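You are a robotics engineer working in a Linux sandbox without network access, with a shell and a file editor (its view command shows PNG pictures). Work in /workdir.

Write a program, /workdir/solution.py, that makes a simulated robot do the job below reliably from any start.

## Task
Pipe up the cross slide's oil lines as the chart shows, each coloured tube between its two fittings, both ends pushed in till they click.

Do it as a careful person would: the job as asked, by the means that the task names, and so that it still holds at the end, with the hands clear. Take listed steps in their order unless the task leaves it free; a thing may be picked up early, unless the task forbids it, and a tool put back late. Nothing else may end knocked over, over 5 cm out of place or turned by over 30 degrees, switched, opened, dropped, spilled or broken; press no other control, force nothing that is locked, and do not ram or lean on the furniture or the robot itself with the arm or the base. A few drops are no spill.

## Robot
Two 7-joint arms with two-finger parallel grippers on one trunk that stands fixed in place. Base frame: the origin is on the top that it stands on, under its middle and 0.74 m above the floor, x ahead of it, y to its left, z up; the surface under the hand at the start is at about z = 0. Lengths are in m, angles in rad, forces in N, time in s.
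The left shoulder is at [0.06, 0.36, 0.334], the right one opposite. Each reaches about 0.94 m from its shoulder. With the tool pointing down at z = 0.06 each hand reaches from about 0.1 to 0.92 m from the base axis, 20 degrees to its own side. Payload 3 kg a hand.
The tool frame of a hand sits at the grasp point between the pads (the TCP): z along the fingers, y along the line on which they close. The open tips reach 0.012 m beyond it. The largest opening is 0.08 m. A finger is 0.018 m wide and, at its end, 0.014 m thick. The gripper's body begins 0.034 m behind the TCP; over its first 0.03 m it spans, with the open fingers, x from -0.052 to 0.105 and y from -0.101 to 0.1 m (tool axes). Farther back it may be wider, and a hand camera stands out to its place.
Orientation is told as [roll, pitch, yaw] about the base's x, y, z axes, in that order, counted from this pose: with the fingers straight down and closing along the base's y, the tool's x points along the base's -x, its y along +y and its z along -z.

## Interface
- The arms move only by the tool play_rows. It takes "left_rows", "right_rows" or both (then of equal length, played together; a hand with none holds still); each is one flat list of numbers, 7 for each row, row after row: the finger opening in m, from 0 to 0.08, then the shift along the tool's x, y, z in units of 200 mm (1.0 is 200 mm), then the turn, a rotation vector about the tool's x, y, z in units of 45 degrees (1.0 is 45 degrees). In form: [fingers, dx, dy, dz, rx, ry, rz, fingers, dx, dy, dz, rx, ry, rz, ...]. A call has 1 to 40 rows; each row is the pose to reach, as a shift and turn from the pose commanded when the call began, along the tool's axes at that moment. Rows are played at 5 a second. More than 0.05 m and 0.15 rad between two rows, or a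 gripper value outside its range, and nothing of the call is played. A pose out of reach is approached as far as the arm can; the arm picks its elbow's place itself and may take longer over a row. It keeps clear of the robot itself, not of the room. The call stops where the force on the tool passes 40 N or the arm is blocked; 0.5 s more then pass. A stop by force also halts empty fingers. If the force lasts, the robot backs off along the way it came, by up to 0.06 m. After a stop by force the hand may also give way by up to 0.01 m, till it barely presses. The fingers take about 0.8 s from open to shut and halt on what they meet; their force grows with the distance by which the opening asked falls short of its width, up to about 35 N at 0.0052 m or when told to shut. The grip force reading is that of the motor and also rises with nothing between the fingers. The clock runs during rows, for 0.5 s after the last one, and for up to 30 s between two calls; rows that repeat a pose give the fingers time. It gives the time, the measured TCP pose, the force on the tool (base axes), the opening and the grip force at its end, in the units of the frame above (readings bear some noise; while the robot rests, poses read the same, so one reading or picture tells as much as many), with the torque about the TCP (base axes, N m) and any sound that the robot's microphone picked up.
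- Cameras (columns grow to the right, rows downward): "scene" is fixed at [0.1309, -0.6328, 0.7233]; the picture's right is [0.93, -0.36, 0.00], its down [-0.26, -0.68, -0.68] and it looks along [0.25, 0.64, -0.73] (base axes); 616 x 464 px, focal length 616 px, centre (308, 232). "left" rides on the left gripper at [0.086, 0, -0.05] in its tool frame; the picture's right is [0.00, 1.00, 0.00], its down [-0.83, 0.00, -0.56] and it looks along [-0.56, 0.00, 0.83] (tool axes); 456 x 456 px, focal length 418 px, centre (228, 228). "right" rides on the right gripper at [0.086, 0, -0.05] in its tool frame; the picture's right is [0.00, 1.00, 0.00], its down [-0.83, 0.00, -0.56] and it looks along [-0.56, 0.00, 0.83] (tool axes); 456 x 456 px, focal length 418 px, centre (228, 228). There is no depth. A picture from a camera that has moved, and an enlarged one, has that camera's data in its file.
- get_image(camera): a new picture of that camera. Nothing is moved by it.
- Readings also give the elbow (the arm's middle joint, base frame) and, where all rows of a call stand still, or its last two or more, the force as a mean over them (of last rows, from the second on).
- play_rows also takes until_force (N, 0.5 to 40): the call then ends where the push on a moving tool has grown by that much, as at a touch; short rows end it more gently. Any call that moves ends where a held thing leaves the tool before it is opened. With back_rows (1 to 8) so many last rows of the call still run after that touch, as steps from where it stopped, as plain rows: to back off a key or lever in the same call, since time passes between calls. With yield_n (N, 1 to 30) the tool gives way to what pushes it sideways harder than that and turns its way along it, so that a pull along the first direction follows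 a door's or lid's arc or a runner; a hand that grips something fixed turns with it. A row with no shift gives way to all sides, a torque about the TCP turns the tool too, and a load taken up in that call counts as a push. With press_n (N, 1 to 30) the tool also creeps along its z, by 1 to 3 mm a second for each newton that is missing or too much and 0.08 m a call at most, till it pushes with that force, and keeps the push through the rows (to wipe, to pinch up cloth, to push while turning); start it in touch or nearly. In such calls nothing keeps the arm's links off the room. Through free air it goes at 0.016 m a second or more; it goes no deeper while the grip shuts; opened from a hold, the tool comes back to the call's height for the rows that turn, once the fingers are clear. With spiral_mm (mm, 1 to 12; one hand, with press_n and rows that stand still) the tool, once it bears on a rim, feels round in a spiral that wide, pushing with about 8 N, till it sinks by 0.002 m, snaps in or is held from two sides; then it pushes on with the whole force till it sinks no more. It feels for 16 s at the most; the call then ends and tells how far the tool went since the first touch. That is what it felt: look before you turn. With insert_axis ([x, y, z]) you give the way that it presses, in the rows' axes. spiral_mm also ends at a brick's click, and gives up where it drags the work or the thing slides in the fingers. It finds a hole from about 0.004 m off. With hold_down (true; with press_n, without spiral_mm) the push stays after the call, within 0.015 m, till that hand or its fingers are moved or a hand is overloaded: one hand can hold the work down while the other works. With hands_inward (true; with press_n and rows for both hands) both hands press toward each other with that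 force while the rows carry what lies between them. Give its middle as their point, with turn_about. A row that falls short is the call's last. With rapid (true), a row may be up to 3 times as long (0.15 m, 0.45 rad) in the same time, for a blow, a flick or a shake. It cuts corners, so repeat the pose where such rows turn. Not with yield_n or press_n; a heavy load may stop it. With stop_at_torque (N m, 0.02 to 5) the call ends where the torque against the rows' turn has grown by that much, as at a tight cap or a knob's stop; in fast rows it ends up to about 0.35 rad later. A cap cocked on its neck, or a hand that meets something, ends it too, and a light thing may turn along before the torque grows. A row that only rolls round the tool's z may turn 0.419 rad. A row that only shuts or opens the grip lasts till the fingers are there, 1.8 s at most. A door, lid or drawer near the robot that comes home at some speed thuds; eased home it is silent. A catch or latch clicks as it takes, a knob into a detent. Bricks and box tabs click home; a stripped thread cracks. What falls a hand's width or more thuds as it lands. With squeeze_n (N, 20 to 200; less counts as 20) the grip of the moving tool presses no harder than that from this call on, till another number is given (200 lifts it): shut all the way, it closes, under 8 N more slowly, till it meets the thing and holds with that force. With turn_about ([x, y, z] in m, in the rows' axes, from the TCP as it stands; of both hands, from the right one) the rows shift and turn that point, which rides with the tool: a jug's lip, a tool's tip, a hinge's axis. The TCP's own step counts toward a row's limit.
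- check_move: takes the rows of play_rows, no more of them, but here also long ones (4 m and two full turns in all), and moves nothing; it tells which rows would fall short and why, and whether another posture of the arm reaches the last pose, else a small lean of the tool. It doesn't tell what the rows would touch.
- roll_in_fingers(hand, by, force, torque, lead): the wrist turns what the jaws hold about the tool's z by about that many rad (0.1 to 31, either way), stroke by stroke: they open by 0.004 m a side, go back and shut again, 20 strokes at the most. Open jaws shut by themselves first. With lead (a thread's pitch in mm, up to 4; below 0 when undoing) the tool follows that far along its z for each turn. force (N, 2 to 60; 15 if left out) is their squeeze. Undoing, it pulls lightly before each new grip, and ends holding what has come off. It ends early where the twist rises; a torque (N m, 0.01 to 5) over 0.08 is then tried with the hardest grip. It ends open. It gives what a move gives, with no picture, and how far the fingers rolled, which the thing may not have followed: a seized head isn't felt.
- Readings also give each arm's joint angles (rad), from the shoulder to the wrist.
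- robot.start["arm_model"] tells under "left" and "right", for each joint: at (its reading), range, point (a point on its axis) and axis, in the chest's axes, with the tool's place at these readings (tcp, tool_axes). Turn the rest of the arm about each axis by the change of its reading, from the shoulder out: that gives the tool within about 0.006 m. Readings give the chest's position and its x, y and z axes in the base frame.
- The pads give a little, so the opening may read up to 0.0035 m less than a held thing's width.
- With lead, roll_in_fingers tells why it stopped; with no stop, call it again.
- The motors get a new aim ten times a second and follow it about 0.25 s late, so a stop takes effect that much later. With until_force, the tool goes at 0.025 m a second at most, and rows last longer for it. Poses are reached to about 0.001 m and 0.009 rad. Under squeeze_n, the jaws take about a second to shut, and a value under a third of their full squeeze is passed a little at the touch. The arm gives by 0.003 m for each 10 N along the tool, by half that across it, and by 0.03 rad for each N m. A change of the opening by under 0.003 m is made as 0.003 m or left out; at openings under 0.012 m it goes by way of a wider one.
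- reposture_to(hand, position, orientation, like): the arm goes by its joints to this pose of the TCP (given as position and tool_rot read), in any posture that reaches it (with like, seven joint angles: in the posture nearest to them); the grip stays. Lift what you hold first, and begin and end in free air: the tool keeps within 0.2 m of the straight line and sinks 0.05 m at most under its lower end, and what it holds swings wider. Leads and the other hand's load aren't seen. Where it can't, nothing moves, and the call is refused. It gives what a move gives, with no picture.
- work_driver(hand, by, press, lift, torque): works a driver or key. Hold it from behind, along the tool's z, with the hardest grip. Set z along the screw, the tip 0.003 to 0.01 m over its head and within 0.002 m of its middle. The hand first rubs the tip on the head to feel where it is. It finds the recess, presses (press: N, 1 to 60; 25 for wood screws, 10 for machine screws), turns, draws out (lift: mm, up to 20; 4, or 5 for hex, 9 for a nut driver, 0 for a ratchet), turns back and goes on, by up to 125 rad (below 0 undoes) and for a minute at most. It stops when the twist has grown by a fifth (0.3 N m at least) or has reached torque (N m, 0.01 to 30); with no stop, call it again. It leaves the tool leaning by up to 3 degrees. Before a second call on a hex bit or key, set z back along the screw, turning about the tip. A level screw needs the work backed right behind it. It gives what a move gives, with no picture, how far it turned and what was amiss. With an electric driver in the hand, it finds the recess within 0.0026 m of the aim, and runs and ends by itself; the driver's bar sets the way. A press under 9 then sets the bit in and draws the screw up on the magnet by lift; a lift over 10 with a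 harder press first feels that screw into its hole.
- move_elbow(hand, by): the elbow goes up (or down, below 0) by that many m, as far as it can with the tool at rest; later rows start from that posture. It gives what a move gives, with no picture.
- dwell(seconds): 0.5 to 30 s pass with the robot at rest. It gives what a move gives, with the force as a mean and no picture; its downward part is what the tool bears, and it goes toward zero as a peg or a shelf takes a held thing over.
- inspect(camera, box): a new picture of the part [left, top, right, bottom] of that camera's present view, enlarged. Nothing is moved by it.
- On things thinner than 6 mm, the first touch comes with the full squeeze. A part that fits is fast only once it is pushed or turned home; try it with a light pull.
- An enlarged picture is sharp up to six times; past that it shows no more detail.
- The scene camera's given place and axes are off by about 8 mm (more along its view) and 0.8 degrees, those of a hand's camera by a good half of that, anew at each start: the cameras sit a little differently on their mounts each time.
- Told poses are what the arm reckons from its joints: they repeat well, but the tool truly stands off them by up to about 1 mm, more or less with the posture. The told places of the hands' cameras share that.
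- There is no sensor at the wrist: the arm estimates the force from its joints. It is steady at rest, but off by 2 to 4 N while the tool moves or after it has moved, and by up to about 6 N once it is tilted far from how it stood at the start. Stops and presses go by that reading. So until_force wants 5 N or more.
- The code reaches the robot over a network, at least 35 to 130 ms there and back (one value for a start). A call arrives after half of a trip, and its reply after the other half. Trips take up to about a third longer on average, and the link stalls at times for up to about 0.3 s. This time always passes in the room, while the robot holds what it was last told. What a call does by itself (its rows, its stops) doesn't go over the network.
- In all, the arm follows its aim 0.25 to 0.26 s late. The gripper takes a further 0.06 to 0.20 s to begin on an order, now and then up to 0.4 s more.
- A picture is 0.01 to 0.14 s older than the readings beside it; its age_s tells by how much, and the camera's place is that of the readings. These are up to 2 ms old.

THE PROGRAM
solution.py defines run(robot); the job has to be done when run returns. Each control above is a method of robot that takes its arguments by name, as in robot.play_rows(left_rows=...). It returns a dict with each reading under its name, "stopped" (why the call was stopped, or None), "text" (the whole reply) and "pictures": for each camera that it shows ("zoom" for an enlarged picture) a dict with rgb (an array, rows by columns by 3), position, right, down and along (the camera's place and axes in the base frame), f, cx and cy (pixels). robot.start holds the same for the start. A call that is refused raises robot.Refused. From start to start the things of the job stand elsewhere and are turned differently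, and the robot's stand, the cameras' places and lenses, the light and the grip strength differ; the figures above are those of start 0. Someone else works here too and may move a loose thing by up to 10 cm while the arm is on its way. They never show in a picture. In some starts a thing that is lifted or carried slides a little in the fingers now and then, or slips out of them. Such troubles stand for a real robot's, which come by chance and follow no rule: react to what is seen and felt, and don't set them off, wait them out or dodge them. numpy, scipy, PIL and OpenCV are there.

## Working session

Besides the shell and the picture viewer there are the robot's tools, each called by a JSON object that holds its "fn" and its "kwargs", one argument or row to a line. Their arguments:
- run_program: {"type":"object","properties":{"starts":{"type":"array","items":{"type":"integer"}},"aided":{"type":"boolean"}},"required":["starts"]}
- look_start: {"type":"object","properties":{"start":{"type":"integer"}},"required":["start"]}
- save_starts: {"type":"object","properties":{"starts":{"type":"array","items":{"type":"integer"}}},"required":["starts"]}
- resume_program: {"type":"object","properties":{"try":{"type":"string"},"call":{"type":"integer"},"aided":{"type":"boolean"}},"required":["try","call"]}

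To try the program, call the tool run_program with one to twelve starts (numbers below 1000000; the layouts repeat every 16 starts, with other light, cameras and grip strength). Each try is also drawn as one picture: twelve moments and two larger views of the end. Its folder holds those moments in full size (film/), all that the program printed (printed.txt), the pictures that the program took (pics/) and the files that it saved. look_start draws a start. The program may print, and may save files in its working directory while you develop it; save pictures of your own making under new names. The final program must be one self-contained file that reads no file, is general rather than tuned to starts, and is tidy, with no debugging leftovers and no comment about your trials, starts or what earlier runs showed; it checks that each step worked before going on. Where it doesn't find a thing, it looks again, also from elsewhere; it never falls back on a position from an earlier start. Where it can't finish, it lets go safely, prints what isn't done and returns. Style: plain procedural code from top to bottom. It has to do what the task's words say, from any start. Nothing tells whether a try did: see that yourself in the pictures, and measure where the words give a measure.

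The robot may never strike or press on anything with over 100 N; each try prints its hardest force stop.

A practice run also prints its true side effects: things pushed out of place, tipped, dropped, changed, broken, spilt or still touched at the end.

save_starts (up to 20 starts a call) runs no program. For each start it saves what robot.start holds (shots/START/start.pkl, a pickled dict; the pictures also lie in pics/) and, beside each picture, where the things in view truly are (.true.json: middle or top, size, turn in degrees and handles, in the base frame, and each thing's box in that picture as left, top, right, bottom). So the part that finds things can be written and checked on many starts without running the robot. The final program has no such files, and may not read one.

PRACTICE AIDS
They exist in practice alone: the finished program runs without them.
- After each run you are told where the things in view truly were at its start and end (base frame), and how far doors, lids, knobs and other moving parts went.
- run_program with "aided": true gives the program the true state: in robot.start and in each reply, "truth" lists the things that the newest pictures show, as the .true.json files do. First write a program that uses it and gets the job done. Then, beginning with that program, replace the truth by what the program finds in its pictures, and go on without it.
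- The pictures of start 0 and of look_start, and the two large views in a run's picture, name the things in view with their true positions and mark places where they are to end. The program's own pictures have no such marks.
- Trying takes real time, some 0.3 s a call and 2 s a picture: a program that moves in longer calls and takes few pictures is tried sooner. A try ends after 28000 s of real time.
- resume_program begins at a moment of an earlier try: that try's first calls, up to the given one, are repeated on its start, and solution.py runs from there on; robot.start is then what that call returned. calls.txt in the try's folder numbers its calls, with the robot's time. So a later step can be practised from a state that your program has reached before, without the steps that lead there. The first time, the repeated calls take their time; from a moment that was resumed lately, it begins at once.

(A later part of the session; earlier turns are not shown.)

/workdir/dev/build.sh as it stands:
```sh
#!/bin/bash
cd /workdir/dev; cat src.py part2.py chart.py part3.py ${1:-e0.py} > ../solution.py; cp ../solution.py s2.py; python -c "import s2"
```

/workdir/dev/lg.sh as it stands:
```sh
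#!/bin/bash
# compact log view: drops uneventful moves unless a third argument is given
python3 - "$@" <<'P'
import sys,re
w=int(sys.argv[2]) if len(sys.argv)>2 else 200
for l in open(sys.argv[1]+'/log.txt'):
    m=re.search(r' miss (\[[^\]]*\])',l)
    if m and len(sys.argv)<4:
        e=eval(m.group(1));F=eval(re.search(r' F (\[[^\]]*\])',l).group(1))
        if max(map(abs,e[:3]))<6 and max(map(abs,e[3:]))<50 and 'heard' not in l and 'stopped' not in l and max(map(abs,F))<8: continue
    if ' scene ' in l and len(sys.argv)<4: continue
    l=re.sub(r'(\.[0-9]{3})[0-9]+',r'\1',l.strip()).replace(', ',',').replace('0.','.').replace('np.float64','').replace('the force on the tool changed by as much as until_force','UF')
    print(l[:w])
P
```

{"fn": "resume_program", "kwargs": {
  "try": "035_start91",
  "call": 93,
  "aided": true
}}

```text
start 91: the program ran to its end; ended at 228 s after 6 calls; force stops 0; side effects: none; picture: runs/038_start91/film.png
truly, at the start (base frame, m): red oil tube middle [0.51, -0.26, 0.003]; red tube end middle [0.435, -0.179, 0.006], turned -94.0 degrees; red tube end middle [0.431, -0.229, 0.006], turned -94.0 degrees; yellow oil tube middle [0.3, 0.183, 0.011]; yellow tube end middle [0.23, 0.264, 0.006], turned -126.0 degrees; yellow tube end middle [0.2, 0.224, 0.006], turned -126.0 degrees; green oil tube middle [0.454, -0.385, 0.003]; green tube end middle [0.366, -0.321, 0.006], turned -113.0 degrees; green tube end middle [0.346, -0.367, 0.006], turned -113.0 degrees; white oil tube middle [0.355, 0.398, 0.003]; white tube end middle [0.267, 0.463, 0.006], turned -114.0 degrees; white tube end middle [0.247, 0.417, 0.006], turned -114.0 degrees; orange oil tube middle [0.475, 0.285, 0.003]; orange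 tube end middle [0.373, 0.323, 0.006], turned -97.0 degrees; orange tube end middle [0.367, 0.273, 0.006], turned -97.0 degrees; black oil tube middle [0.308, -0.182, 0.003]
truly, at the end (base frame, m): red oil tube middle [0.349, 0.176, 0.056]; red tube end middle [0.319, 0.149, 0.044], turned 28.0 degrees; red tube end middle [0.427, 0.185, 0.05], turned -19.0 degrees; yellow oil tube middle [0.3, 0.183, 0.011]; yellow tube end middle [0.23, 0.264, 0.006], turned -126.0 degrees; yellow tube end middle [0.2, 0.224, 0.006], turned -126.0 degrees; green oil tube middle [0.454, -0.385, 0.003]; green tube end middle [0.366, -0.321, 0.006], turned -113.0 degrees; green tube end middle [0.346, -0.367, 0.006], turned -113.0 degrees; white oil tube middle [0.355, 0.398, 0.003]; white tube end middle [0.267, 0.463, 0.006], turned -114.0 degrees; white tube end middle [0.247, 0.417, 0.006], turned -114.0 degrees; orange oil tube middle [0.475, 0.286, 0.003]; orange tube end middle [0.373, 0.323, 0.006], turned -97.0 degrees; orange tube end middle [0.366, 0.273, 0.006], turned -93.0 degrees; black oil tube middle [0.308, -0.182, 0.003]
False
```

{"fn": "resume_program", "kwargs": {
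  "try": "035_start75",
  "call": 92,
  "aided": true
}}

```text
start 75: the program ran to its end; ended at 218 s after 6 calls; force stops 0; side effects: none; picture: runs/039_start75/film.png
truly, at the start (base frame, m): red oil tube middle [0.51, -0.26, 0.003]; red tube end middle [0.435, -0.179, 0.006], turned -94.0 degrees; red tube end middle [0.431, -0.229, 0.006], turned -94.0 degrees; yellow oil tube middle [0.3, 0.183, 0.011]; yellow tube end middle [0.23, 0.264, 0.006], turned -126.0 degrees; yellow tube end middle [0.2, 0.224, 0.006], turned -126.0 degrees; green oil tube middle [0.454, -0.385, 0.003]; green tube end middle [0.366, -0.321, 0.006], turned -113.0 degrees; green tube end middle [0.346, -0.367, 0.006], turned -113.0 degrees; white oil tube middle [0.355, 0.398, 0.003]; white tube end middle [0.267, 0.463, 0.006], turned -114.0 degrees; white tube end middle [0.247, 0.417, 0.006], turned -114.0 degrees; orange oil tube middle [0.475, 0.285, 0.003]; orange tube end middle [0.373, 0.323, 0.006], turned -97.0 degrees; orange tube end middle [0.367, 0.273, 0.006], turned -97.0 degrees; black oil tube middle [0.308, -0.182, 0.003]
truly, at the end (base frame, m): red oil tube middle [0.349, 0.174, 0.058]; red tube end middle [0.319, 0.149, 0.045], turned 59.0 degrees; red tube end middle [0.427, 0.185, 0.051], turned -19.0 degrees; yellow oil tube middle [0.3, 0.183, 0.011]; yellow tube end middle [0.23, 0.264, 0.006], turned -126.0 degrees; yellow tube end middle [0.2, 0.224, 0.006], turned -126.0 degrees; green oil tube middle [0.454, -0.385, 0.003]; green tube end middle [0.366, -0.321, 0.006], turned -113.0 degrees; green tube end middle [0.346, -0.367, 0.006], turned -113.0 degrees; white oil tube middle [0.355, 0.398, 0.003];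 white tube end middle [0.267, 0.463, 0.006], turned -114.0 degrees; white tube end middle [0.247, 0.417, 0.006], turned -114.0 degrees; orange oil tube middle [0.475, 0.285, 0.003]; orange tube end middle [0.373, 0.323, 0.006], turned -97.0 degrees; orange tube end middle [0.367, 0.273, 0.006], turned -96.0 degrees; black oil tube middle [0.308, -0.182, 0.003]
False
```

```bash
cd /workdir/dev; for R in $(ls -d ../runs/* | tail -2); do ./lg.sh $R 200 all | sed -E 's/ q \[[^]]*\]//' | cut -c1-170; done
```

```text
[94 219] right fingers .026 .025 .0 [-.5,-.8,-.6]
[95 220] right to [.319,.150,.075,.005,.001] miss [0,-1,-1,0,-1,0] F [.3,-1.8,-1.0] w .025
[96 222] right fingers .04 .039 .0 [-.7,-1.2,-.7]
[97 225] right to [.337,.150,.095,.005,.001] miss [0,1,-1,0,0,0] F [-1.9,-2.0,-2.4] w .039
[98 227] right to [.319,.150,.135,.005,.001] miss [0,0,1,0,-1,1] F [-.7,-1.3,-1.5] w .04
[99 228] right to [.319,.150,.215,.005,.001] miss [0,0,0,0,-1,0] F [-2.2,-2.8,-1.0] w .04
[93 209] right fingers .026 .026 .1 [.8,.3,.4]
[94 210] right to [.319,.149,.075,.007,-.002] miss [0,0,0,0,-2,0] F [.5,-.3,-1.7] w .026
[95 212] right fingers .04 .040 .1 [.7,.2,-1.7]
[96 214] right to [.337,.15,.095,.007,-.002] miss [-1,0,-1,0,0,0] F [.6,-.3,-1.7] w .04
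[97 216] right to [.319,.149,.135,.007,-.002] miss [1,0,0,2,-2,0] F [.9,-1.1,-1.1] w .040
[98 218] right to [.319,.149,.215,.007,-.002] miss [0,0,1,0,-2,0] F [1.3,-.5,-1.0] w .040
```

```bash
cd /workdir/dev && ./build.sh && python3 strip.py; wc -l final.py ../solution.py; ls ../runs | tail -30
```

```text
unused ['run', '_']
undefined set()
1292 lines; 0 over 120; 0 over 130; max 120
  1291 final.py
  1346 ../solution.py
  2637 total
032_start82
032_start84
032_start85
032_start87
032_start88
032_start91
032_start94
033_start103
033_start104
033_start37
033_start81
033_start83
033_start86
033_start89
033_start90
033_start92
033_start93
033_start95
033_start96
034_start95
035_start104
035_start75
035_start79
035_start88
035_start91
035_start95
036_start91
037_start91
038_start91
039_start75
```

```bash
cd /workdir/dev && sed -n 1,430p final.py
```

```text
"""Pipe up the cross slide's oil lines as the chart shows.

The hands' cameras find the fittings, read the chart and look for the plugs at the tubes' ends. One hand picks a plug
off the bench and passes it to the other, which holds it upright and pushes it in till it clicks. Every seat is then
looked at from several sides, and whatever is out or stands too high is fitted again.
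"""
from collections import namedtuple
from contextlib import suppress
from itertools import product
from types import SimpleNamespace

import cv2
import numpy as np
from scipy import ndimage
from scipy.optimize import least_squares, linear_sum_assignment
from scipy.spatial import cKDTree
from scipy.spatial.transform import Rotation

HANDS = ('left', 'right')
SIDE = {'left': 1, 'right': -1}
OTHER = {'left': 'right', 'right': 'left'}

# The hand: its camera in the tool frame, the play of that camera's mount, and the tilt at which it looks down.
FINGERS_DOWN = np.diag([-1.0, 1.0, -1.0])
CAMERA_PLACE = np.array([0.086, 0.0, -0.05])
CAMERA_AHEAD = np.array([-0.5634, 0.0, 0.8262])
MOUNT_PLAY = (0.004, 0.004, 0.004, 0.008, 0.008, 0.008)
PLUMB = np.arcsin(0.5634)
PARKED_JOINTS = [-0.19, -0.12, -0.24, 2.06, -0.26, 1.76, -0.39]
PICK_OPENING = 0.026

# The tops of the fittings, from the foot of the manifold's middle.
FITTINGS = {
    'OUT': (0.108, 0.135, 0.040),
    'GIB': (0.112, 0.029, 0.048), 'NUT': (0.112, -0.055, 0.048), 'STOP': (0.112, -0.139, 0.048),
    'WAY': (0.175, -0.013, 0.048), 'SCREW': (0.175, -0.097, 0.048),
    'IN': (0.0, 0.10, 0.034), '1': (0.0, 0.06, 0.034), '2': (0.0, 0.02, 0.034),
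    '3': (0.0, -0.02, 0.034), '4': (0.0, -0.06, 0.034), '5': (0.0, -0.10, 0.034),
}

# What is known of the robot and the job so far; see begin().
cell = SimpleNamespace()


# ---------------------------------------------------------------- moving
# A pose is [x, y, z, yaw, tilt, roll]. The tilt is about the line on which the fingers close;
# the roll takes that line out of the level.

def axes_of(pose):
    return Rotation.from_euler('ZXY', pose[[3, 5, 4]]).as_matrix() @ FINGERS_DOWN


def pose_at(point, yaw=0.0, tilt=0.0, offset=(0, 0, 0), roll=0.0):
    """The pose that brings the place `offset` of the tool frame to `point`."""
    pose = np.array([*point, yaw, tilt, roll])
    pose[:3] -= axes_of(pose) @ offset
    return pose


def raised(pose, by):
    return pose + [0, 0, by, 0, 0, 0]


def wrap(angle, about=0.0):
    return about + (angle - about + np.pi) % (2 * np.pi) - np.pi


def note(reply):
    """Take the readings of a reply over."""
    cell.reply = reply
    for hand in HANDS:
        turn = Rotation.from_euler('xyz', reply[hand + '_tool_rot'])
        yaw, roll, tilt = turn.as_euler('ZXY')
        cell.pose[hand] = np.array([*reply[hand + '_position'], wrap(yaw, cell.pose[hand][3]), tilt, roll])
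    if 'heard: pop' in reply.get('text', ''):
        cell.popped = True


def rows_for(hand, poses):
    here, axes = cell.pose[hand], axes_of(cell.pose[hand])
    rows = []
    for pose in poses:
        turn = Rotation.from_matrix(axes.T @ axes_of(pose)).as_rotvec()
        rows += [cell.opening[hand], *((pose[:3] - here[:3]) @ axes / 0.2), *(turn / (np.pi / 4))]
    return {hand + '_rows': [float(value) for value in rows]}


def path_through(poses, speed):
    """Steps along a chain of poses that start and end gently."""
    poses = np.array(poses)
    legs = np.diff(poses, axis=0)
    steps = np.maximum(np.linalg.norm(legs[:, :3], axis=1) / (speed / 5), np.linalg.norm(legs[:, 3:], axis=1) / 0.13)
    marks = np.r_[0, np.cumsum(steps + 1e-6)]
    count = int(np.ceil(marks[-1])) + 2
    pace = np.minimum(np.minimum(np.arange(1, count + 1), np.arange(count, 0, -1)), 3)
    done = np.cumsum(pace) / pace.sum() * marks[-1]
    return list(np.transpose([np.interp(done, marks, column) for column in poses.T]))


def distance_to(hand, pose):
    """How far a hand is from a pose; a turn counts as the way of a point 0.1 m out."""
    gap = cell.pose[hand] - pose
    return np.linalg.norm(np.r_[gap[:3], 0.1 * wrap(gap[3:])])


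def move(hand, *poses, speed=0.22, **stops):
    """Move a hand through the poses; tell whether it arrived."""
    path = path_through([cell.pose[hand], *poses], speed)
    rows = 40 if np.ptp(path, axis=0)[3:].sum() < 3 else 22
    for first in range(0, len(path), rows):
        part = path[first:first + rows]
        note(cell.robot.play_rows(**rows_for(hand, part), **stops))
        cell.pose[hand][3] = wrap(cell.pose[hand][3], min(part, key=lambda pose: distance_to(hand, pose))[3])
        if cell.reply['stopped'] or distance_to(hand, part[-1]) > 0.01:
            break
    return not cell.reply['stopped'] and distance_to(hand, poses[-1]) < 0.01


def set_fingers(hand, opening, **how):
    cell.opening[hand] = opening
    note(cell.robot.play_rows(**{hand + '_rows': [opening, 0, 0, 0, 0, 0, 0] * 3}, **how))


def shut(hand):
    """Shut the fingers, at first gently; open them again if one of them bears on something fixed."""
    set_fingers(hand, 0.0, squeeze_n=20)
    free = not cell.reply['stopped'] and np.linalg.norm(cell.reply[hand + '_ft_force']) < 20
    set_fingers(hand, 0.0 if free else PICK_OPENING, squeeze_n=200)


def width(hand):
    return cell.reply[hand + '_gripper_width']


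def shoulder(hand):
    return np.array([0.06, 0.36 * SIDE[hand], 0.334])


def wrist_middle(hand, point):
    """The yaw at which the last joint is in the middle of its range."""
    away = point[:3] - shoulder(hand)
    return np.arctan2(away[1], away[0]) - SIDE[hand] * np.pi / 4


def wrist_yaw(hand, point, yaw):
    return wrap(yaw, wrist_middle(hand, point))


def stretch(hand, pose):
    """The distance from the shoulder to the wrist."""
    along = axes_of(pose)[:, 2]
    back = shoulder(hand) - pose[:3] + 0.21 * along
    return np.hypot(back @ along, np.linalg.norm(np.cross(back, along)) - 0.088)


def from_other_arm(hand, pose):
    """The level way from the other arm's shoulder to the wrist."""
    return (pose[:3] - 0.21 * axes_of(pose)[:, 2] - shoulder(OTHER[hand]))[:2]


def reach_margin(hand, pose):
    """How far a pose lies inside what the arm reaches in its usual posture."""
    span, twist = stretch(hand, pose), abs(pose[3] - wrist_middle(hand, pose))
    return min(span - 0.205, 0.70 - span, 0.1 * (2.65 - twist), np.linalg.norm(from_other_arm(hand, pose)) - 0.25)


def eased(hand, pose):
    """The pose, shifted on its level as far as is needed to reach it with ease."""
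    pose = pose.copy()
    for _ in range(60):
        span, away = stretch(hand, pose), from_other_arm(hand, pose)
        if not 0.225 < span < 0.68:
            away = (pose[:2] - shoulder(hand)[:2]) * np.sign(0.45 - span)
        elif np.linalg.norm(away) > 0.27:
            break
        pose[:2] += 0.004 * away / np.linalg.norm(away)
    return pose


def way_through(hand, poses):
    """The way along a chain of poses, bent where it would be out of reach."""
    chain, way = [cell.pose[hand], *poses], []
    for start, end in zip(chain, chain[1:]):
        count = 2 + int(np.linalg.norm((end - start) * [10, 10, 10, 2, 2, 2]))
        way += [eased(hand, start + (end - start) * step / count) for step in range(1, count + 1)]
    return way[:-1] + [poses[-1]]


def travel(hand, *poses, speed=0.22):
    return move(hand, *way_through(hand, poses), speed=speed)


def reachable(hand, poses):
    text = cell.robot.check_move(**rows_for(hand, poses[-40:]))['text']
    return 'fall short' not in text


def fly(hand, pose):
    """Take an empty hand to a pose over the top of everything, once the other is out of its way."""
    def arrives():
        cell.busy, cell.opening[hand], here = hand, opening, cell.pose[hand]
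        return travel(hand, *(raised(end, max(0.27 - end[2], 0.0)) for end in (here, pose)), pose)

    opening = cell.opening[hand]
    if cell.busy == OTHER[hand]:
        park(OTHER[hand])
    if arrives():
        return True
    park(hand)
    return arrives()


def park(hand):
    """Take a hand out of the way, and bring its arm back to the usual posture."""
    here, home = cell.pose[hand], pose_at((0.40, 0.58 * SIDE[hand], 0.38), 0, PLUMB)
    cell.opening[hand] = 0.08 if here[2] > 0.2 else cell.opening[hand]
    arrived = travel(hand, raised(here, max(0.33 - here[2], 0.0)), home)
    if not arrived or np.abs(np.subtract(cell.reply[hand + '_joint angles'], PARKED_JOINTS)).max() > 0.6:
        with suppress(cell.robot.Refused):
            note(cell.robot.reposture_to(hand=hand, position=home[:3].tolist(), orientation=[0.0, PLUMB, 0.0],
                                         like=PARKED_JOINTS))
        cell.pose[hand][3] = wrap(cell.pose[hand][3])
    cell.opening[hand] = 0.08
    if cell.busy == hand:
        cell.busy = None


# ---------------------------------------------------------------- pictures

def view_pose(target, distance, yaw=0.0, tilt=PLUMB):
    return pose_at(target, yaw, tilt, CAMERA_PLACE + distance * CAMERA_AHEAD)


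def remounted(picture, error):
    axes = picture['axes']
    return dict(picture, eye=picture['eye'] + axes @ error[:3], axes=axes @ Rotation.from_rotvec(error[3:]).as_matrix())


def shoot(hand, box=None):
    """A picture from a hand's camera, or an enlarged part of it, with the camera's true place."""
    if box is None:
        raw = cell.robot.get_image(camera=hand)['pictures'][hand]
    else:
        raw = cell.robot.inspect(camera=hand, box=box)['pictures']['zoom']
    picture = dict(rgb=np.asarray(raw['rgb'], np.float32), eye=np.array(raw['position']), f=raw['f'], hand=hand,
                   axes=np.c_[raw['right'], raw['down'], raw['along']], middle=np.array([raw['cx'], raw['cy']]))
    return remounted(picture, cell.mount[hand])


def project(picture, points):
    seen = (points - picture['eye']) @ picture['axes']
    return picture['middle'] + picture['f'] * seen[..., :2] / seen[..., 2:]


def on_level(picture, pixels, z):
    """Where the rays through these pixels meet the height z."""
    rays = np.c_[(pixels - picture['middle']) / picture['f'], np.ones(len(pixels))] @ picture['axes'].T
    return picture['eye'] + rays * (z - picture['eye'][2]) / rays[:, 2:]


def colours_at(picture, points):
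    pixels = (project(picture, points) - 0.5).astype(np.float32)
    return cv2.remap(picture['rgb'], pixels, None, cv2.INTER_LINEAR, borderMode=cv2.BORDER_REPLICATE)


def level_grid(centre, half, step, z):
    span = np.arange(-half, half + step / 2, step)
    return np.stack(np.broadcast_arrays(centre[0] + span[:, None], centre[1] + span, z), -1)


def ramp(value, zero, one):
    return np.clip((value - zero) / (one - zero), 0, 1).astype(np.float32)


# ---------------------------------------------------------------- the rig

def placed(points, rig):
    """Points of the rig in the base frame; rig is [x, y, z, yaw]."""
    return Rotation.from_rotvec([0, 0, rig[3]]).apply(points) + rig[:3]


def bores_in(picture):
    """The pixels at the middles of holes in brass."""
    rgb = cv2.GaussianBlur(picture['rgb'], (0, 0), 0.6)
    rgb *= np.median(rgb.mean(2)) / np.median(rgb.reshape(-1, 3), 0)
    yellow = rgb[..., :2].min(2) - rgb[..., 2]
    brass = (yellow > 0.25 * (rgb[..., 0] + 10)) & (yellow > 18) & (rgb[..., 1] > 0.55 * rgb[..., 0])
    holes, count = ndimage.label(ndimage.binary_fill_holes(brass) & ~brass)
    sizes = np.bincount(holes.ravel())
    labels = [label for label in range(1, count + 1) if 10 <= sizes[label] <= 900]
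    return np.reshape(ndimage.center_of_mass(holes, holes, labels), (-1, 2))[:, ::-1] + 0.5


def match_rig(picture, bores, yaws):
    """The place of the rig that explains most of the bores, and pairs of fitting and pixel."""
    model = np.array(list(FITTINGS.values()))
    spots = np.array([on_level(picture, bores, z)[:, :2] for z in model[:, 2]])
    best = (0.0, None, [])
    for yaw in yaws:
        origins = spots - placed(model, [0, 0, 0, yaw])[:, None, :2]
        for origin in origins.reshape(-1, 2):
            gaps = np.linalg.norm(origins - origin, axis=2)
            score = ramp(gaps.min(1), 0.01, 0).sum()
            if score > best[0]:
                pairs = [(model[i], bores[gaps[i].argmin()]) for i in np.flatnonzero(gaps.min(1) < 0.007)]
                best = (score, np.array([*origin, 0, yaw]), pairs)
    return best[1:]


def find_rig():
    """Find the rig, and from its bores how each camera truly sits on its hand."""
    rig = None
    for hand, x, y in (('left', 0.38, 0.08), ('right', 0.38, -0.12), ('left', 0.46, 0.28), ('right', 0.28, 0.0)):
        fly(hand, view_pose((x, y, 0), 0.50))
        picture = shoot(hand)
        guess, pairs = match_rig(picture, bores_in(picture), np.radians(np.arange(-30, 31, 2)))
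        if len(pairs) >= 7:
            rig = guess
            break
    if rig is None:
        return False
    views = []
    for hand in HANDS:
        for distance, yaw, tilt in ((0.38, 0.0, PLUMB), (0.36, 0.9, 0.45), (0.27, 0.0, 0.1), (0.36, -0.9, 0.45)):
            fly(hand, view_pose(placed((0.07, 0, 0.04), rig), distance, yaw * SIDE[hand], tilt))
            picture = shoot(hand)
            guess, pairs = match_rig(picture, bores_in(picture), rig[3] + np.radians([-2, -1, 0, 1, 2]))
            if len(pairs) >= 4 and np.linalg.norm(guess[:2] - rig[:2]) < 0.03:
                views.append((picture, *map(np.array, zip(*pairs))))

    def misfit(unknown):
        errors = dict(zip(HANDS, unknown[4:].reshape(2, 6)))
        gaps = [project(remounted(picture, errors[picture['hand']]), placed(tops, unknown[:4])) - pixels
                for picture, tops, pixels in views]
        return np.r_[np.concatenate(gaps).ravel(), unknown[2] / 0.0002, unknown[4:] / np.tile(MOUNT_PLAY, 2)]

    if any(sum(view[0]['hand'] == hand for view in views) < 2 for hand in HANDS):
        return False
    fit = least_squares(misfit, np.r_[rig, np.zeros(12)], loss='soft_l1', x_scale=0.001)
    cell.rig, cell.mount = fit.x[:4], dict(zip(HANDS, fit.x[4:].reshape(2, 6)))
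    return True


def begin(robot):
    cell.robot = robot
    cell.pose = {hand: np.zeros(6) for hand in HANDS}
    cell.opening = {hand: 0.08 for hand in HANDS}
    cell.mount = {hand: np.zeros(6) for hand in HANDS}
    cell.busy, cell.popped, cell.seated, cell.failures = None, False, {}, []
    cell.tried_spots = {name: [] for name in FITTINGS}
    cell.covered = set()
    cell.clutter = np.zeros((1, 3))
    note(robot.start)


# ---------------------------------------------------------------- room for the hand

# The hand as boxes in its tool frame: x from and to, half of y, z from and to.
HAND_BOXES = (
    (-0.009, 0.009, 0.027, -0.015, 0.010), (-0.010, 0.010, 0.040, -0.036, -0.015),
    (-0.021, 0.021, 0.102, -0.065, -0.036), (-0.031, 0.031, 0.102, -0.125, -0.065),
    (-0.052, -0.020, 0.020, -0.083, -0.048), (0.075, 0.109, 0.013, -0.084, -0.051),
    (0.030, 0.088, 0.008, -0.100, -0.072), (-0.050, 0.050, 0.050, -0.200, -0.113),
    (-0.090, 0.090, 0.090, -0.260, -0.180),
)
HAND_POINTS = np.array([
    point for x0, x1, y, z0, z1 in HAND_BOXES
    for point in product(*(np.linspace(a, b, int((b - a) / 0.01) + 2) for a, b in ((x0, x1), (-y, y), (z0, z1))))])

# Upright solids: middle x and y, half sizes in x and y, a radius round that, and the top.
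RIG_SOLIDS = (
    (-0.007, 0.0, 0.019, 0.122, 0.0, 0.026), (0.0, 0.0, 0.012, 0.146, 0.0, 0.008),
    (0.145, -0.055, 0.058, 0.118, 0.0, 0.042), (0.155, -0.180, 0.012, 0.012, 0.0, 0.033),
    (0.136, 0.134, 0.054, 0.034, 0.0, 0.032), (0.156, 0.135, 0.0, 0.0, 0.030, 0.094),
    (0.156, 0.135, 0.0, 0.0, 0.013, 0.123), (0.15, 0.80, 0.25, 0.20, 0.0, 0.05), (0.96, 0.0, 0.5, 2.0, 0.0, 2.0),
)
ROBOT_SOLIDS = (
    (0.0, 0.0, 0.0, 0.0, 0.06, 0.6), (0.06, 0.36, 0.0, 0.0, 0.096, 0.4), (0.06, -0.36, 0.0, 0.0, 0.096, 0.4),
)
CHART_LEAN = np.radians(35)


def solid_distance(points, solids):
    nearest = np.full(len(points), np.inf)
    for x, y, half_x, half_y, radius, top in solids:
        beyond = np.abs(points[:, :2] - (x, y)) - (half_x, half_y)
        sideways = np.linalg.norm(np.maximum(beyond, 0), axis=1) + np.minimum(beyond.max(1), 0) - radius
        nearest = np.minimum(nearest, np.maximum(sideways, points[:, 2] - top))
    return nearest


def in_rig_frame(points):
    return Rotation.from_rotvec([0, 0, -cell.rig[3]]).apply(points - cell.rig[:3])


def clearance(points, but=None):
    """How far the points stay from the rig, its plugs, the chart, the wall and the robot's stand."""
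    local = in_rig_frame(points)
    fittings = [(x, y, 0, 0, 0.009, z + 0.03 * (name in cell.seated))
                for name, (x, y, z) in FITTINGS.items() if name != but]
    to_chart = (0.205 - local[:, 0]) * np.cos(CHART_LEAN) + local[:, 2] * np.sin(CHART_LEAN)
    to_chart = np.maximum.reduce([to_chart, local[:, 2] - 0.27, np.abs(local[:, 1] + 0.04) - 0.28])
    return np.min([solid_distance(local, [*RIG_SOLIDS, *fittings]), solid_distance(points, ROBOT_SOLIDS), to_chart])


def hand_clearance(pose, but=None):
    return clearance(HAND_POINTS @ axes_of(pose).T + pose[:3], but)


# ---------------------------------------------------------------- finding plugs
# A plug is a steel stem, a coloured hexagon and a brass cone. Its point is the middle of the
# hexagon, its yaw that of a hand whose camera stands over the stem.

COLOURS = ('red', 'yellow', 'green', 'white', 'orange', 'black')
HUES = {'red': (-20, 11), 'orange': (14, 33), 'yellow': (37, 62), 'green': (95, 165), 'brass': (30, 62)}
AXIS_HEIGHT = 0.006


def ahead(yaw):
    return np.array([-np.cos(yaw), -np.sin(yaw), 0.0])


def tints(rgb, grey):
    """How much each pixel looks like each material, next to the grey of the bench."""
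    rgb = (rgb / grey).astype(np.float32)
    hue, saturation, value = cv2.split(cv2.cvtColor(rgb, cv2.COLOR_RGB2HSV))
    hue = (hue + 60) % 360 - 60
    light, chroma = rgb.mean(2), saturation * value
    vivid, plain = ramp(saturation, 0.15, 0.5) * ramp(chroma, 0.1, 0.5), ramp(saturation, 0.45, 0.25)
    maps = {name: vivid * ramp(hue, low - 3, low + 1) * ramp(hue, high + 3, high - 1)
```

```bash
cd /workdir/dev && sed -n 430,860p final.py
```

```text
    maps = {name: vivid * ramp(hue, low - 3, low + 1) * ramp(hue, high + 3, high - 1)
            for name, (low, high) in HUES.items()}
    maps['white'] = plain * ramp(light, 1.1, 1.8)
    maps['bright'] = np.max(list(maps.values()), 0)
    maps['black'] = ramp(chroma, 0.45, 0.2) * -2.2 * np.log(np.clip(light, 0.45, 1.6))
    maps['steel'] = plain * ramp(light, 0.9, 1.8)
    return maps


def contrast(tint, inner, outer):
    return np.clip(cv2.filter2D(tint, -1, inner / inner.sum() - outer / outer.sum()), 0, 1)


def plug_score(maps, colour, along, side, soft):
    """At each pixel, how well both flanks of the hexagon, the cone and the stem stand out. Lengths are in mm."""
    def stands_out(material, middle, half, radius, inner_part, outer_part):
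        outside = np.maximum(np.abs(along - middle) - half, np.abs(side) - radius)
        inner = ramp(outside, soft, -soft)
        return contrast(maps[material], inner * inner_part, (ramp(outside, 3 + soft, 3 - soft) - inner) * outer_part)

    flanks = [stands_out(colour, 0, 11, 6.7, part, part) for part in (ramp(side, 2.5, 3.5), ramp(-side, 2.5, 3.5))]
    free = ramp(np.abs(along), 11, 12)
    off_tube = ramp(np.abs(side), 2, 3) if colour == 'yellow' else 1
    cone = stands_out('brass', -15, 4, 7.75 + along / 4, 1, free * off_tube)
    stem = stands_out('steel', 15.7, 4.7, 2.5, 1, free)
    return (flanks[0] * flanks[1] * np.minimum(*flanks) * cone * (0.12 + 0.88 * stem)) ** 0.2


def tube_score(maps, colour, along, side, soft):
    """At each pixel, how well a straight stretch of tube stands out from both its sides. Lengths are in mm."""
    halves = [ramp(np.abs(along - middle), 9 + soft, 9 - soft) for middle in (-9, 9)]
    flanks = [ramp(np.abs(side - middle), 2, 1) for middle in (-5.5, 5.5)]
    core = ramp(np.abs(side), 1.8 + soft, 1.8 - soft)
    contrasts = [contrast(maps[colour], half * core, half * flank) for half, flank in product(halves, flanks)]
    score = np.sqrt(np.min(contrasts, 0))
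    if colour == 'black':  # the shadow of a bright thing is no tube
        strip = sum(halves) * ramp(np.abs(side), 12, 10)
        score *= ramp(cv2.filter2D(maps['bright'], -1, strip / strip.sum()), 0.05, 0.01)
    return score


def finds_in(picture, colour, score, centre, half, step, yaws):
    """The plugs, or stretches of tube, of a colour that lie on the bench round a place, the best first."""
    grid = level_grid(centre, half, step, AXIS_HEIGHT)
    rgb, pixels = colours_at(picture, grid), project(picture, grid)
    shown = ((pixels > 0) & (pixels < picture['rgb'].shape[0])).all(-1)
    if not shown.any():
        return []
    rgb[~shown] = grey = np.median(rgb[shown], 0)
    maps = tints(rgb, grey)
    bright = maps['bright'] > 0.3
    things = bright | (maps['black'] > 1.0)
    bulk = 0.15 * things + 0.85 * ndimage.binary_opening(things, np.ones((int(0.0065 / step),) * 2))
    stencil = level_grid((0, 0), round(0.026 / step) * step, step, 0.0) * 1000
    scores = np.array([score(maps, colour, stencil @ ahead(yaw), stencil @ ahead(yaw + np.pi / 2), 500 * step)
                       for yaw in yaws])
    best = scores.max(0) * ndimage.minimum_filter(shown, int(0.024 / step), mode='constant')
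    finds = []
    for i, j in np.argwhere((best == ndimage.maximum_filter(best, int(0.025 / step))) & (best > 0.33)):
        if any(np.linalg.norm(find.point - grid[i, j]) < 0.01 for find in finds):
            continue
        near = np.linalg.norm(grid - grid[i, j], axis=2) < 0.09
        finds.append(SimpleNamespace(
            colour=colour, point=grid[i, j], yaw=yaws[scores[:, i, j].argmax()], score=float(best[i, j]),
            is_plug=score is plug_score, own=grid[near & (maps[colour] > 0.4)], things=grid[near & things],
            bulk=bulk[near & things] * step ** 2, bright=bright[near & things] * step ** 2))
    return sorted(finds, key=lambda find: -find.score)


def in_plain_view(picture, point):
    """Whether no part of the rig stands at this point or before it."""
    sight = (picture['eye'] - point) / (picture['eye'][2] - point[2])
    return clearance(point + np.arange(0, 0.13, 0.005)[:, None] * sight) > 0.002


# ---------------------------------------------------------------- the chart
# Each row names a source, shows a bar in the tube's colour and names the fitting that it goes to.
# Places on the chart are counted in lengths of a bar, from the right end of a bar.

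SOURCES = ('OUT', '1', '2', '3', '4', '5')
TARGETS = ('IN', 'WAY', 'GIB', 'NUT', 'STOP', 'SCREW')
ROW_PITCH = 0.282


def bars_in(picture):
    """The pixels at the left and right ends of the chart's vivid bars, from the top down."""
    maps = tints(picture['rgb'], np.median(picture['rgb'][130:330, 130:330], (0, 1)))
    bars = []
    for colour in ('red', 'yellow', 'green', 'orange'):
        solid = ndimage.binary_opening(maps[colour] > 0.4, np.ones((3, 15)))
        for outline in cv2.findContours(solid.astype(np.uint8), cv2.RETR_EXTERNAL, cv2.CHAIN_APPROX_NONE)[0]:
            box = cv2.minAreaRect(outline)
            if max(box[1]) > max(70, 9 * min(box[1])) and cv2.contourArea(outline) > 0.6 * np.prod(box[1]):
                corners = cv2.boxPoints(box)
                bars.append(corners[np.argsort(-corners[:, 0])].reshape(2, 2, 2).mean(1))
    return np.array(sorted(bars, key=lambda bar: -bar[0, 1]))


def glyphs(ink):
    """A word cut to its outline and brought to one size, and how wide it was for its height."""
    rows, columns = np.nonzero(ink > 0.5)
    word = ink[rows.min():rows.max() + 1, columns.min():columns.max() + 1].astype(np.float32)
    shape = cv2.GaussianBlur(cv2.resize(word, (60, 20), interpolation=cv2.INTER_AREA), (0, 0), 1.3)
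    return (shape - shape.mean()) / np.linalg.norm(shape - shape.mean()), word.shape[1] / word.shape[0]


def likeness(ink, word):
    if (ink > 0.5).sum() < 30:
        return 0.0
    printed = cv2.putText(np.zeros((90, 400), np.uint8), word, (10, 70), cv2.FONT_HERSHEY_SIMPLEX, 2, 1, 7)
    (seen, seen_width), (known, known_width) = glyphs(ink), glyphs(printed)
    return (seen * known).sum() - 0.5 * abs(np.log(seen_width / known_width))


def lines_in(picture, bars):
    """What the chart in this picture says: the two fittings of each colour; None if it is unclear."""
    pitch = ROW_PITCH * np.linalg.norm(bars[:, 0] - bars[:, 1], axis=1).mean()
    numbers = np.r_[0, np.cumsum(np.round(np.linalg.norm(np.diff(bars.mean(1), axis=0), axis=1) / pitch))]
    if numbers[-1] > 5 or len(set(numbers)) < len(numbers):
        return None
    places = np.array([(end, number * ROW_PITCH) for number in numbers for end in (-1.0, 0.0)])
    to_pixels = cv2.findHomography(places, bars.reshape(-1, 2))[0]

    def patch(row, left, right, top, bottom):
        grid = np.stack(np.meshgrid(np.arange(left, right, 0.005), row * ROW_PITCH + np.arange(top, bottom, 0.005)), -1)
        pixels = cv2.perspectiveTransform(grid, to_pixels).astype(np.float32)
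        return cv2.remap(picture['rgb'], pixels, None, cv2.INTER_LINEAR, borderMode=cv2.BORDER_REPLICATE)

    def bar_tints(row):
        maps = tints(patch(row, -0.9, -0.1, -0.015, 0.015), np.median(patch(row, -1.09, -1.03, -0.15, 0.03), (0, 1)))
        return [np.clip(np.median(maps[colour]), 0, 1) for colour in COLOURS]

    def word_ink(row):
        light = patch(row, 0.05, 1.04, -0.195, 0.045).mean(2)
        return ramp(light / np.percentile(light, 75), 0.8, 0.4)

    tables = {first: np.array([bar_tints(first + row) for row in range(6)]) for first in range(int(numbers[-1]) - 5, 1)}
    first = max(tables, key=lambda first: tables[first][linear_sum_assignment(-tables[first])].sum())
    colours = linear_sum_assignment(-tables[first])[1]
    matches = np.array([[likeness(word_ink(first + row), word) for word in TARGETS] for row in range(6)])
    rows, words = linear_sum_assignment(-matches)
    if matches[rows, words].min() < 0.2:
        return None
    return {COLOURS[colour]: (source, TARGETS[word]) for colour, source, word in zip(colours, SOURCES, words)}


def read_chart():
    """Bring the chart to the middle of a picture and read it; None if that fails from every place."""
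    for distance, aside in ((0.42, -0.06), (0.46, -0.16), (0.46, 0.06), (0.50, -0.06)):
        for _ in range(3):
            hand = cell.busy or 'right'
            fly(hand, eased(hand, view_pose(placed((0.30, aside, 0.13), cell.rig), distance, 0.0, -0.3)))
            picture = shoot(hand)
            bars = bars_in(picture)
            if len(bars) != 4:
                break
            off_middle = bars[:, 1, 0].mean() - 220
            if abs(off_middle) < 40:
                lines = lines_in(picture, bars)
                if lines:
                    return lines
                break
            aside += off_middle * distance / picture['f']
    return None


# ---------------------------------------------------------------- looking over the bench

SURVEY_ASIDES = (-0.42, -0.14, 0.14, 0.42)
BENCH_END = -0.6
PLAIN_SCORE = 0.45


def in_field(picture, points):
    """Whether a picture shows these points, clear of the open fingers."""
    column, row = np.moveaxis(project(picture, points), -1, 0)
    aside = np.abs(column - 228)
    return (aside < 228) & (row > 0) & (row < np.where(aside < 130, 456, 345))


def note_clutter(picture, but):
    """Remember where anything lies on the bench but the tube of one colour."""
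    grid = level_grid(picture['eye'], 0.24, 0.002, 0.003)
    rgb = colours_at(picture, grid)
    around = cv2.medianBlur(rgb.astype(np.uint8), 11)
    odd = ndimage.binary_opening(np.abs(rgb - around).max(2) > 0.3 * around.mean(2), np.ones((1, 2)))
    if but:
        odd &= ndimage.maximum_filter(tints(rgb, np.median(rgb, (0, 1)))[but], 9) < 0.4
    cell.clutter = np.r_[cell.clutter[~in_field(picture, cell.clutter)], grid[odd & in_field(picture, grid)]]


def look_down(x, y, yaw=0.0, colour=None):
    """A picture from straight above a place, taken by the nearer hand."""
    hand = cell.busy if cell.busy and abs(y) < 0.2 else HANDS[int(y < 0)]
    cell.opening[hand] = 0.08
    fly(hand, eased(hand, view_pose((np.clip(x, 0.2, cell.rig[0] + 0.15), y, 0), 0.45, yaw)))
    picture = shoot(hand)
    note_clutter(picture, colour)
    return picture


def on_bench(picture, colour, score=plug_score):
    finds = finds_in(picture, colour, score, picture['eye'], 0.24, 0.00125, np.radians(np.arange(0, 360, 12)))
    finds = [find for find in finds if in_field(picture, find.point) and in_plain_view(picture, find.point)]
    finds = [find for find in finds if in_rig_frame(find.point)[1] > BENCH_END]
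    return finds


def survey():
    """Where the best plug of each colour lies; the search for one that doesn't show is to begin at the rig."""
    way = -1 if cell.busy == 'left' else 1
    pictures = [look_down(0.30, cell.rig[1] + way * aside) for aside in SURVEY_ASIDES]
    plugs = [plug for picture, colour in product(pictures, COLOURS) for plug in on_bench(picture, colour)]
    plugs.sort(key=lambda plug: plug.score)
    return {colour: cell.rig[:3] for colour in COLOURS} | {plug.colour: plug.point for plug in plugs}


def seen_from(pose, point):
    """The pixel at which the camera of a hand in this pose shows a point, and the point's depth."""
    seen = (point - pose[:3]) @ axes_of(pose) - CAMERA_PLACE
    depth = seen @ CAMERA_AHEAD
    return 228 + 418 * np.array([seen[1], seen @ np.cross(CAMERA_AHEAD, [0, 1, 0])]) / depth, depth


def enlarged(hand, point, half):
    """A picture of what lies within `half` of a point."""
    middle, depth = seen_from(cell.pose[hand], point)
    size = int(np.clip(418 * half / depth, 38, 228))
    column, row = np.clip(middle, size, 456 - size).astype(int).tolist()
    return shoot(hand, [column - size, row - size, column + size, row + size])


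def hover(hand, point):
    """Bring the camera over a point on the bench, as low and as plumb as there is room for."""
    def merit(view):
        off_middle = np.abs(seen_from(view, point)[0] - 228).max()
        behind_shoulder = view[0] < shoulder(hand)[0]
        return min(hand_clearance(view), 0.03) - 0.0003 * max(off_middle - 130, 0) - behind_shoulder

    views = [eased(hand, view_pose(point, height, 0.0, tilt))
             for tilt, height in product((PLUMB, 0.3, 0.0), (0.24, 0.30, 0.36, 0.42))]
    cell.opening[hand] = 0.08
    fly(hand, max(views, key=merit))


def study(hand, plug):
    """A plug's exact place from right above it, or None if it isn't there."""
    picture = enlarged(hand, plug.point, 0.05)
    yaws = plug.yaw + np.radians(np.arange(-30, 31, 2))
    plugs = finds_in(picture, plug.colour, plug_score, plug.point, 0.045, 0.0005, yaws)
    plugs = [near for near in plugs if near.score > PLAIN_SCORE and np.linalg.norm(near.point - plug.point) < 0.015]
    return plugs[0] if plugs else None


# ---------------------------------------------------------------- picking up and laying down

# A grasp: how far before the hexagon's middle, the tilt, the turn from the plug's own yaw, the opening and a cost.
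# A giving grasp leaves the other hand room to take the plug over. The rest serve to shift it:
# by its hexagon or, where that is hemmed in, by the tube behind it.
Grasp = namedtuple('Grasp', 'forward tilt turn opening cost')


def shifting_grasps(forward, opening, cost):
    return tuple(
        Grasp(forward, tilt, flip + skew, opening + 0.018 * abs(skew), cost + tilt / 2 + 0.15 * flip + 0.7 * abs(skew))
        for tilt, flip, skew in product((0.0, 0.35, 0.7), (0.0, np.pi), (0.0, -0.35, 0.35, -0.7, 0.7)))


GIVING_GRASPS = (Grasp(0.0125, 0.0, 0.0, PICK_OPENING, 0.0), Grasp(0.0105, 0.25, 0.0, PICK_OPENING, 0.5))
PLUG_GRASPS = shifting_grasps(-0.002, PICK_OPENING, 1.4)
NECK_GRASPS = shifting_grasps(-0.036, 0.017, 2.6) + shifting_grasps(-0.055, 0.019, 3.0)
TUBE_GRASPS = shifting_grasps(0.0, 0.02, 1.4)
Failure = namedtuple('Failure', 'point hand grasp blocked')
HANGING_LENGTH, HANGING_OFFSET = 0.30, 0.035


def front_in_taker(lean=0.0):
    """The place of the hexagon's front in the hand that took it over; a leaning hand keeps farther from the giver."""
    return np.array([0.0, 0.0, 0.022 + 0.006 * abs(lean)])


def grasp_pose(hand, find, grasp):
    point = find.point + grasp.forward * ahead(find.yaw)
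    on_hexagon = find.is_plug and grasp.forward > -0.02
    point[2] = 0.0114 * np.cos(grasp.tilt) + 0.009 * np.sin(grasp.tilt) + (0.002 if on_hexagon else 0.0005)
    return pose_at(point, wrist_yaw(hand, point, find.yaw + grasp.turn), grasp.tilt)


def low_margin(hand, pose, rise=0.02):
    """The margin of reach at a pose and on the way down to it."""
    return min(reach_margin(hand, pose), reach_margin(hand, raised(pose, rise)))


def givers_for(fitting):
    """The hands whose partner can bring a plug to this fitting."""
    margins = {hand: low_margin(OTHER[hand], seating_pose(fitting, 0.0, 0.0), 0.04) for hand in HANDS}
    givers = [hand for hand in HANDS if margins[hand] >= min(0, max(margins.values()))]
    # The left hand should take the oiler's plug over, since only it can lay that tube out beside the rig.
    return ['right'] if fitting == 'OUT' and 'right' in givers and not anchor_of(fitting) else givers


def hindrance(find, grasp):
    """What the picture shows against a grasp: things under the fingers, another tube between them, or none."""
    def offsets(points):
        gaps, yaw = points - find.point - grasp.forward * ahead(find.yaw), find.yaw + grasp.turn
        return np.abs(gaps @ ahead(yaw)), np.abs(gaps @ ahead(yaw + np.pi / 2))

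    along, side = offsets(find.things)
    under = (along < 0.010) & (np.abs(side - grasp.opening / 2 - 0.007) < 0.007)
    caught = (along < 0.010) & (np.abs(side - 0.011) < 0.0025) & (grasp in GIVING_GRASPS)
    missed = grasp.forward < -0.02 and not (np.hypot(*offsets(find.own)) < 0.005).any()
    return min((find.bulk[under].sum() + find.bright[caught].sum()) / 2e-5, 3.5) + 5.0 * missed


def grasp_cost(find, hand, grasp, failures):
    """What speaks against a grasp, after these failures at the same place."""
    cost = grasp.cost + hindrance(find, grasp) - 2 * find.score
    for failure in failures:
        same_part = abs(failure.grasp.forward - grasp.forward) < 0.017
        cost += 0.4 + 0.7 * (failure.hand == hand) + (3.0 if failure.blocked else 0.5) * same_part
        cost += 9.0 * (failure.hand == hand and failure.grasp == grasp)
    return cost


def choose_grasp(finds, fitting):
    """The cheapest find, hand and grasp for which there is room and reach, or None."""
    options, givers = [], givers_for(fitting)
    for find, hand in product(finds, HANDS):
        failures = [failure for failure in cell.failures if np.linalg.norm(find.point - failure.point) < 0.015]
        grasps = GIVING_GRASPS * (hand in givers) + PLUG_GRASPS + NECK_GRASPS if find.is_plug else TUBE_GRASPS
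        for grasp in grasps * (len(failures) < (4 if find.is_plug and find.score > PLAIN_SCORE else 1)):
            margin = low_margin(hand, grasp_pose(hand, find, grasp))
            if margin > 0:
                cost = grasp_cost(find, hand, grasp, failures) + 50 * max(0.015 - margin, 0)
                options.append((cost, find, hand, grasp))
    for _, find, hand, grasp in sorted(options, key=lambda option: option[0]):
        pose, needed = grasp_pose(hand, find, grasp), 0.002 + (grasp.opening - PICK_OPENING) / 2
        if all(hand_clearance(near) > max(needed, 0.001) for near in (pose, eased(hand, raised(pose, 0.04)))):
            return find, hand, grasp
    return None


def holding(hand, grasp=GIVING_GRASPS[0]):
    """Whether the fingers are shut on a plug; with a shifting grasp, on any part of a tube."""
    return 0.010 < width(hand) < 0.0145 if grasp in GIVING_GRASPS else 0.0007 < width(hand) < 0.018


def let_go(hand):
    set_fingers(hand, PICK_OPENING)
    here = cell.pose[hand]
    move(hand, raised(here, 0.025), speed=0.1)
    travel(hand, eased(hand, raised(here, 0.14)), speed=0.15)


def pick(hand, find, grasp):
    """Take a find and lift it; give the place of the hexagon's front in the hand, or None."""
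    cell.failures.append(Failure(find.point, hand, grasp, False))
    hover(hand, find.point)
    find = study(hand, find) if find.is_plug else find
    if find is None:
        return None
    here, pose = cell.pose[hand], grasp_pose(hand, find, grasp)
    low, near, over = raised(pose, 0.016), eased(hand, raised(pose, 0.04)), eased(hand, raised(pose, 0.11))
    height = max(here[2], over[2]) + 0.07 * (hand_clearance(near) < 0.06)
    cell.opening[hand] = grasp.opening
    upright = pose_at((*here[:2], height), here[3]), eased(hand, pose_at((*over[:2], height), pose[3]))
    if not travel(hand, *upright, speed=0.18):
        return None
    way = way_through(hand, [over, near]) + [low]
    if not reachable(hand, way + [pose]):
        return None
    if move(hand, *way, speed=0.12):
        move(hand, pose, speed=0.014, until_force=9)
    if np.linalg.norm(cell.pose[hand][:3] - pose[:3]) > 0.005:
        cell.failures[-1] = cell.failures[-1]._replace(blocked=True)
    else:
        shut(hand)
        front = (find.point + 0.011 * ahead(find.yaw) - cell.pose[hand][:3]) @ axes_of(cell.pose[hand])
        if holding(hand, grasp) and move(hand, low, near, over, speed=0.12) and holding(hand, grasp):
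            cell.failures.clear()
            return front
        if cell.pose[hand][2] > low[2] and width(hand) > 0.0007:
            move(hand, low, speed=0.08)
    let_go(hand)
    return None


def laying_pose(hand, spot, grasp):
    """The pose that lays a plug on a spot; with no grasp, the plug stands on end in the fingers."""
    if grasp is None:
        yaw = wrist_yaw(hand, spot.point, spot.yaw + np.pi)
        return pose_at(spot.point + (0, 0, 0.008), yaw, -0.45, front_in_taker())
    aligned = grasp._replace(tilt=0.0, turn=np.pi * round(grasp.turn / np.pi))
    return raised(grasp_pose(hand, spot, aligned), 0.002 + 0.022 * np.sin(grasp.tilt))


def hanging_pose(hand, spot, fitting):
    """The pose from which the far end of a hanging tube touches down just beyond a spot."""
    point = spot.point + 0.06 * ahead(spot.yaw) + (0, 0, HANGING_LENGTH)
    middle, most = wrist_middle(hand, point), 0.35 if fitting == 'OUT' else 1.0
    yaw = np.clip(np.clip(wrap(spot.yaw), -most, most), middle - 2.4, middle + 2.4)
    return pose_at(point - HANGING_OFFSET * ahead(yaw), yaw, lean_at(fitting))


def free_spot(origin, distances, turns, fitting, carrier, carrying, scatter, drawback):
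    """A clear place round `origin` at which a plug is easy to pick up for this fitting.

    The carrier must reach the pose `carrying(spot)`, and the plug may land short or long by `scatter`.
    """
    clutter, givers, options = cKDTree(cell.clutter), givers_for(fitting), []
    spare = 0.03 + scatter
    for way, distance, turn in product(np.radians(np.arange(-180, 180, 8)), distances, turns):
        point = np.r_[origin[:2], AXIS_HEIGHT] + distance * ahead(way)
        spot = SimpleNamespace(point=point, yaw=way + turn, is_plug=True)
        lane = point + np.arange(-0.06, spare + 0.011, 0.02)[:, None] * ahead(spot.yaw)
        x, y, _ = in_rig_frame(lane).T
        room = min(clearance(lane), 0.50 - np.abs(y).max(), 0.33 - x.max(), lane[:, 0].min() - 0.06, spare)
        reach, giver = max((low_margin(hand, grasp_pose(hand, spot, GIVING_GRASPS[0])), hand) for hand in givers)
        merit = min(clutter.query(lane)[0].min(), 0.05) + room + 5 * min(room, 0)
        merit += min(reach, spare) + 3 * min(reach, 0.005) + 5 * min(low_margin(carrier, carrying(spot)), 0.005)
        merit -= 0.1 * abs(distance - distances[0]) + 0.015 * abs(turn) + drawback(spot)
        merit -= 0.06 * sum(np.linalg.norm(point - tried) < 0.07 for tried in cell.tried_spots[fitting])
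        options.append((merit, grasp_pose(giver, spot, GIVING_GRASPS[0]), spot))

    def with_room_for_hands(option):
        merit, pose, spot = option
        landings = [hand_clearance(pose + np.r_[by * ahead(spot.yaw), 0, 0, 0]) for by in (-scatter, 0, scatter)]
        return merit + 2 * np.minimum(landings, 0.03).mean() + 3 * min(hand_clearance(carrying(spot)), 0.01)

    spot = max(sorted(options, key=lambda option: -option[0])[:40], key=with_room_for_hands)[2]
    cell.tried_spots[fitting].append(spot.point)
```

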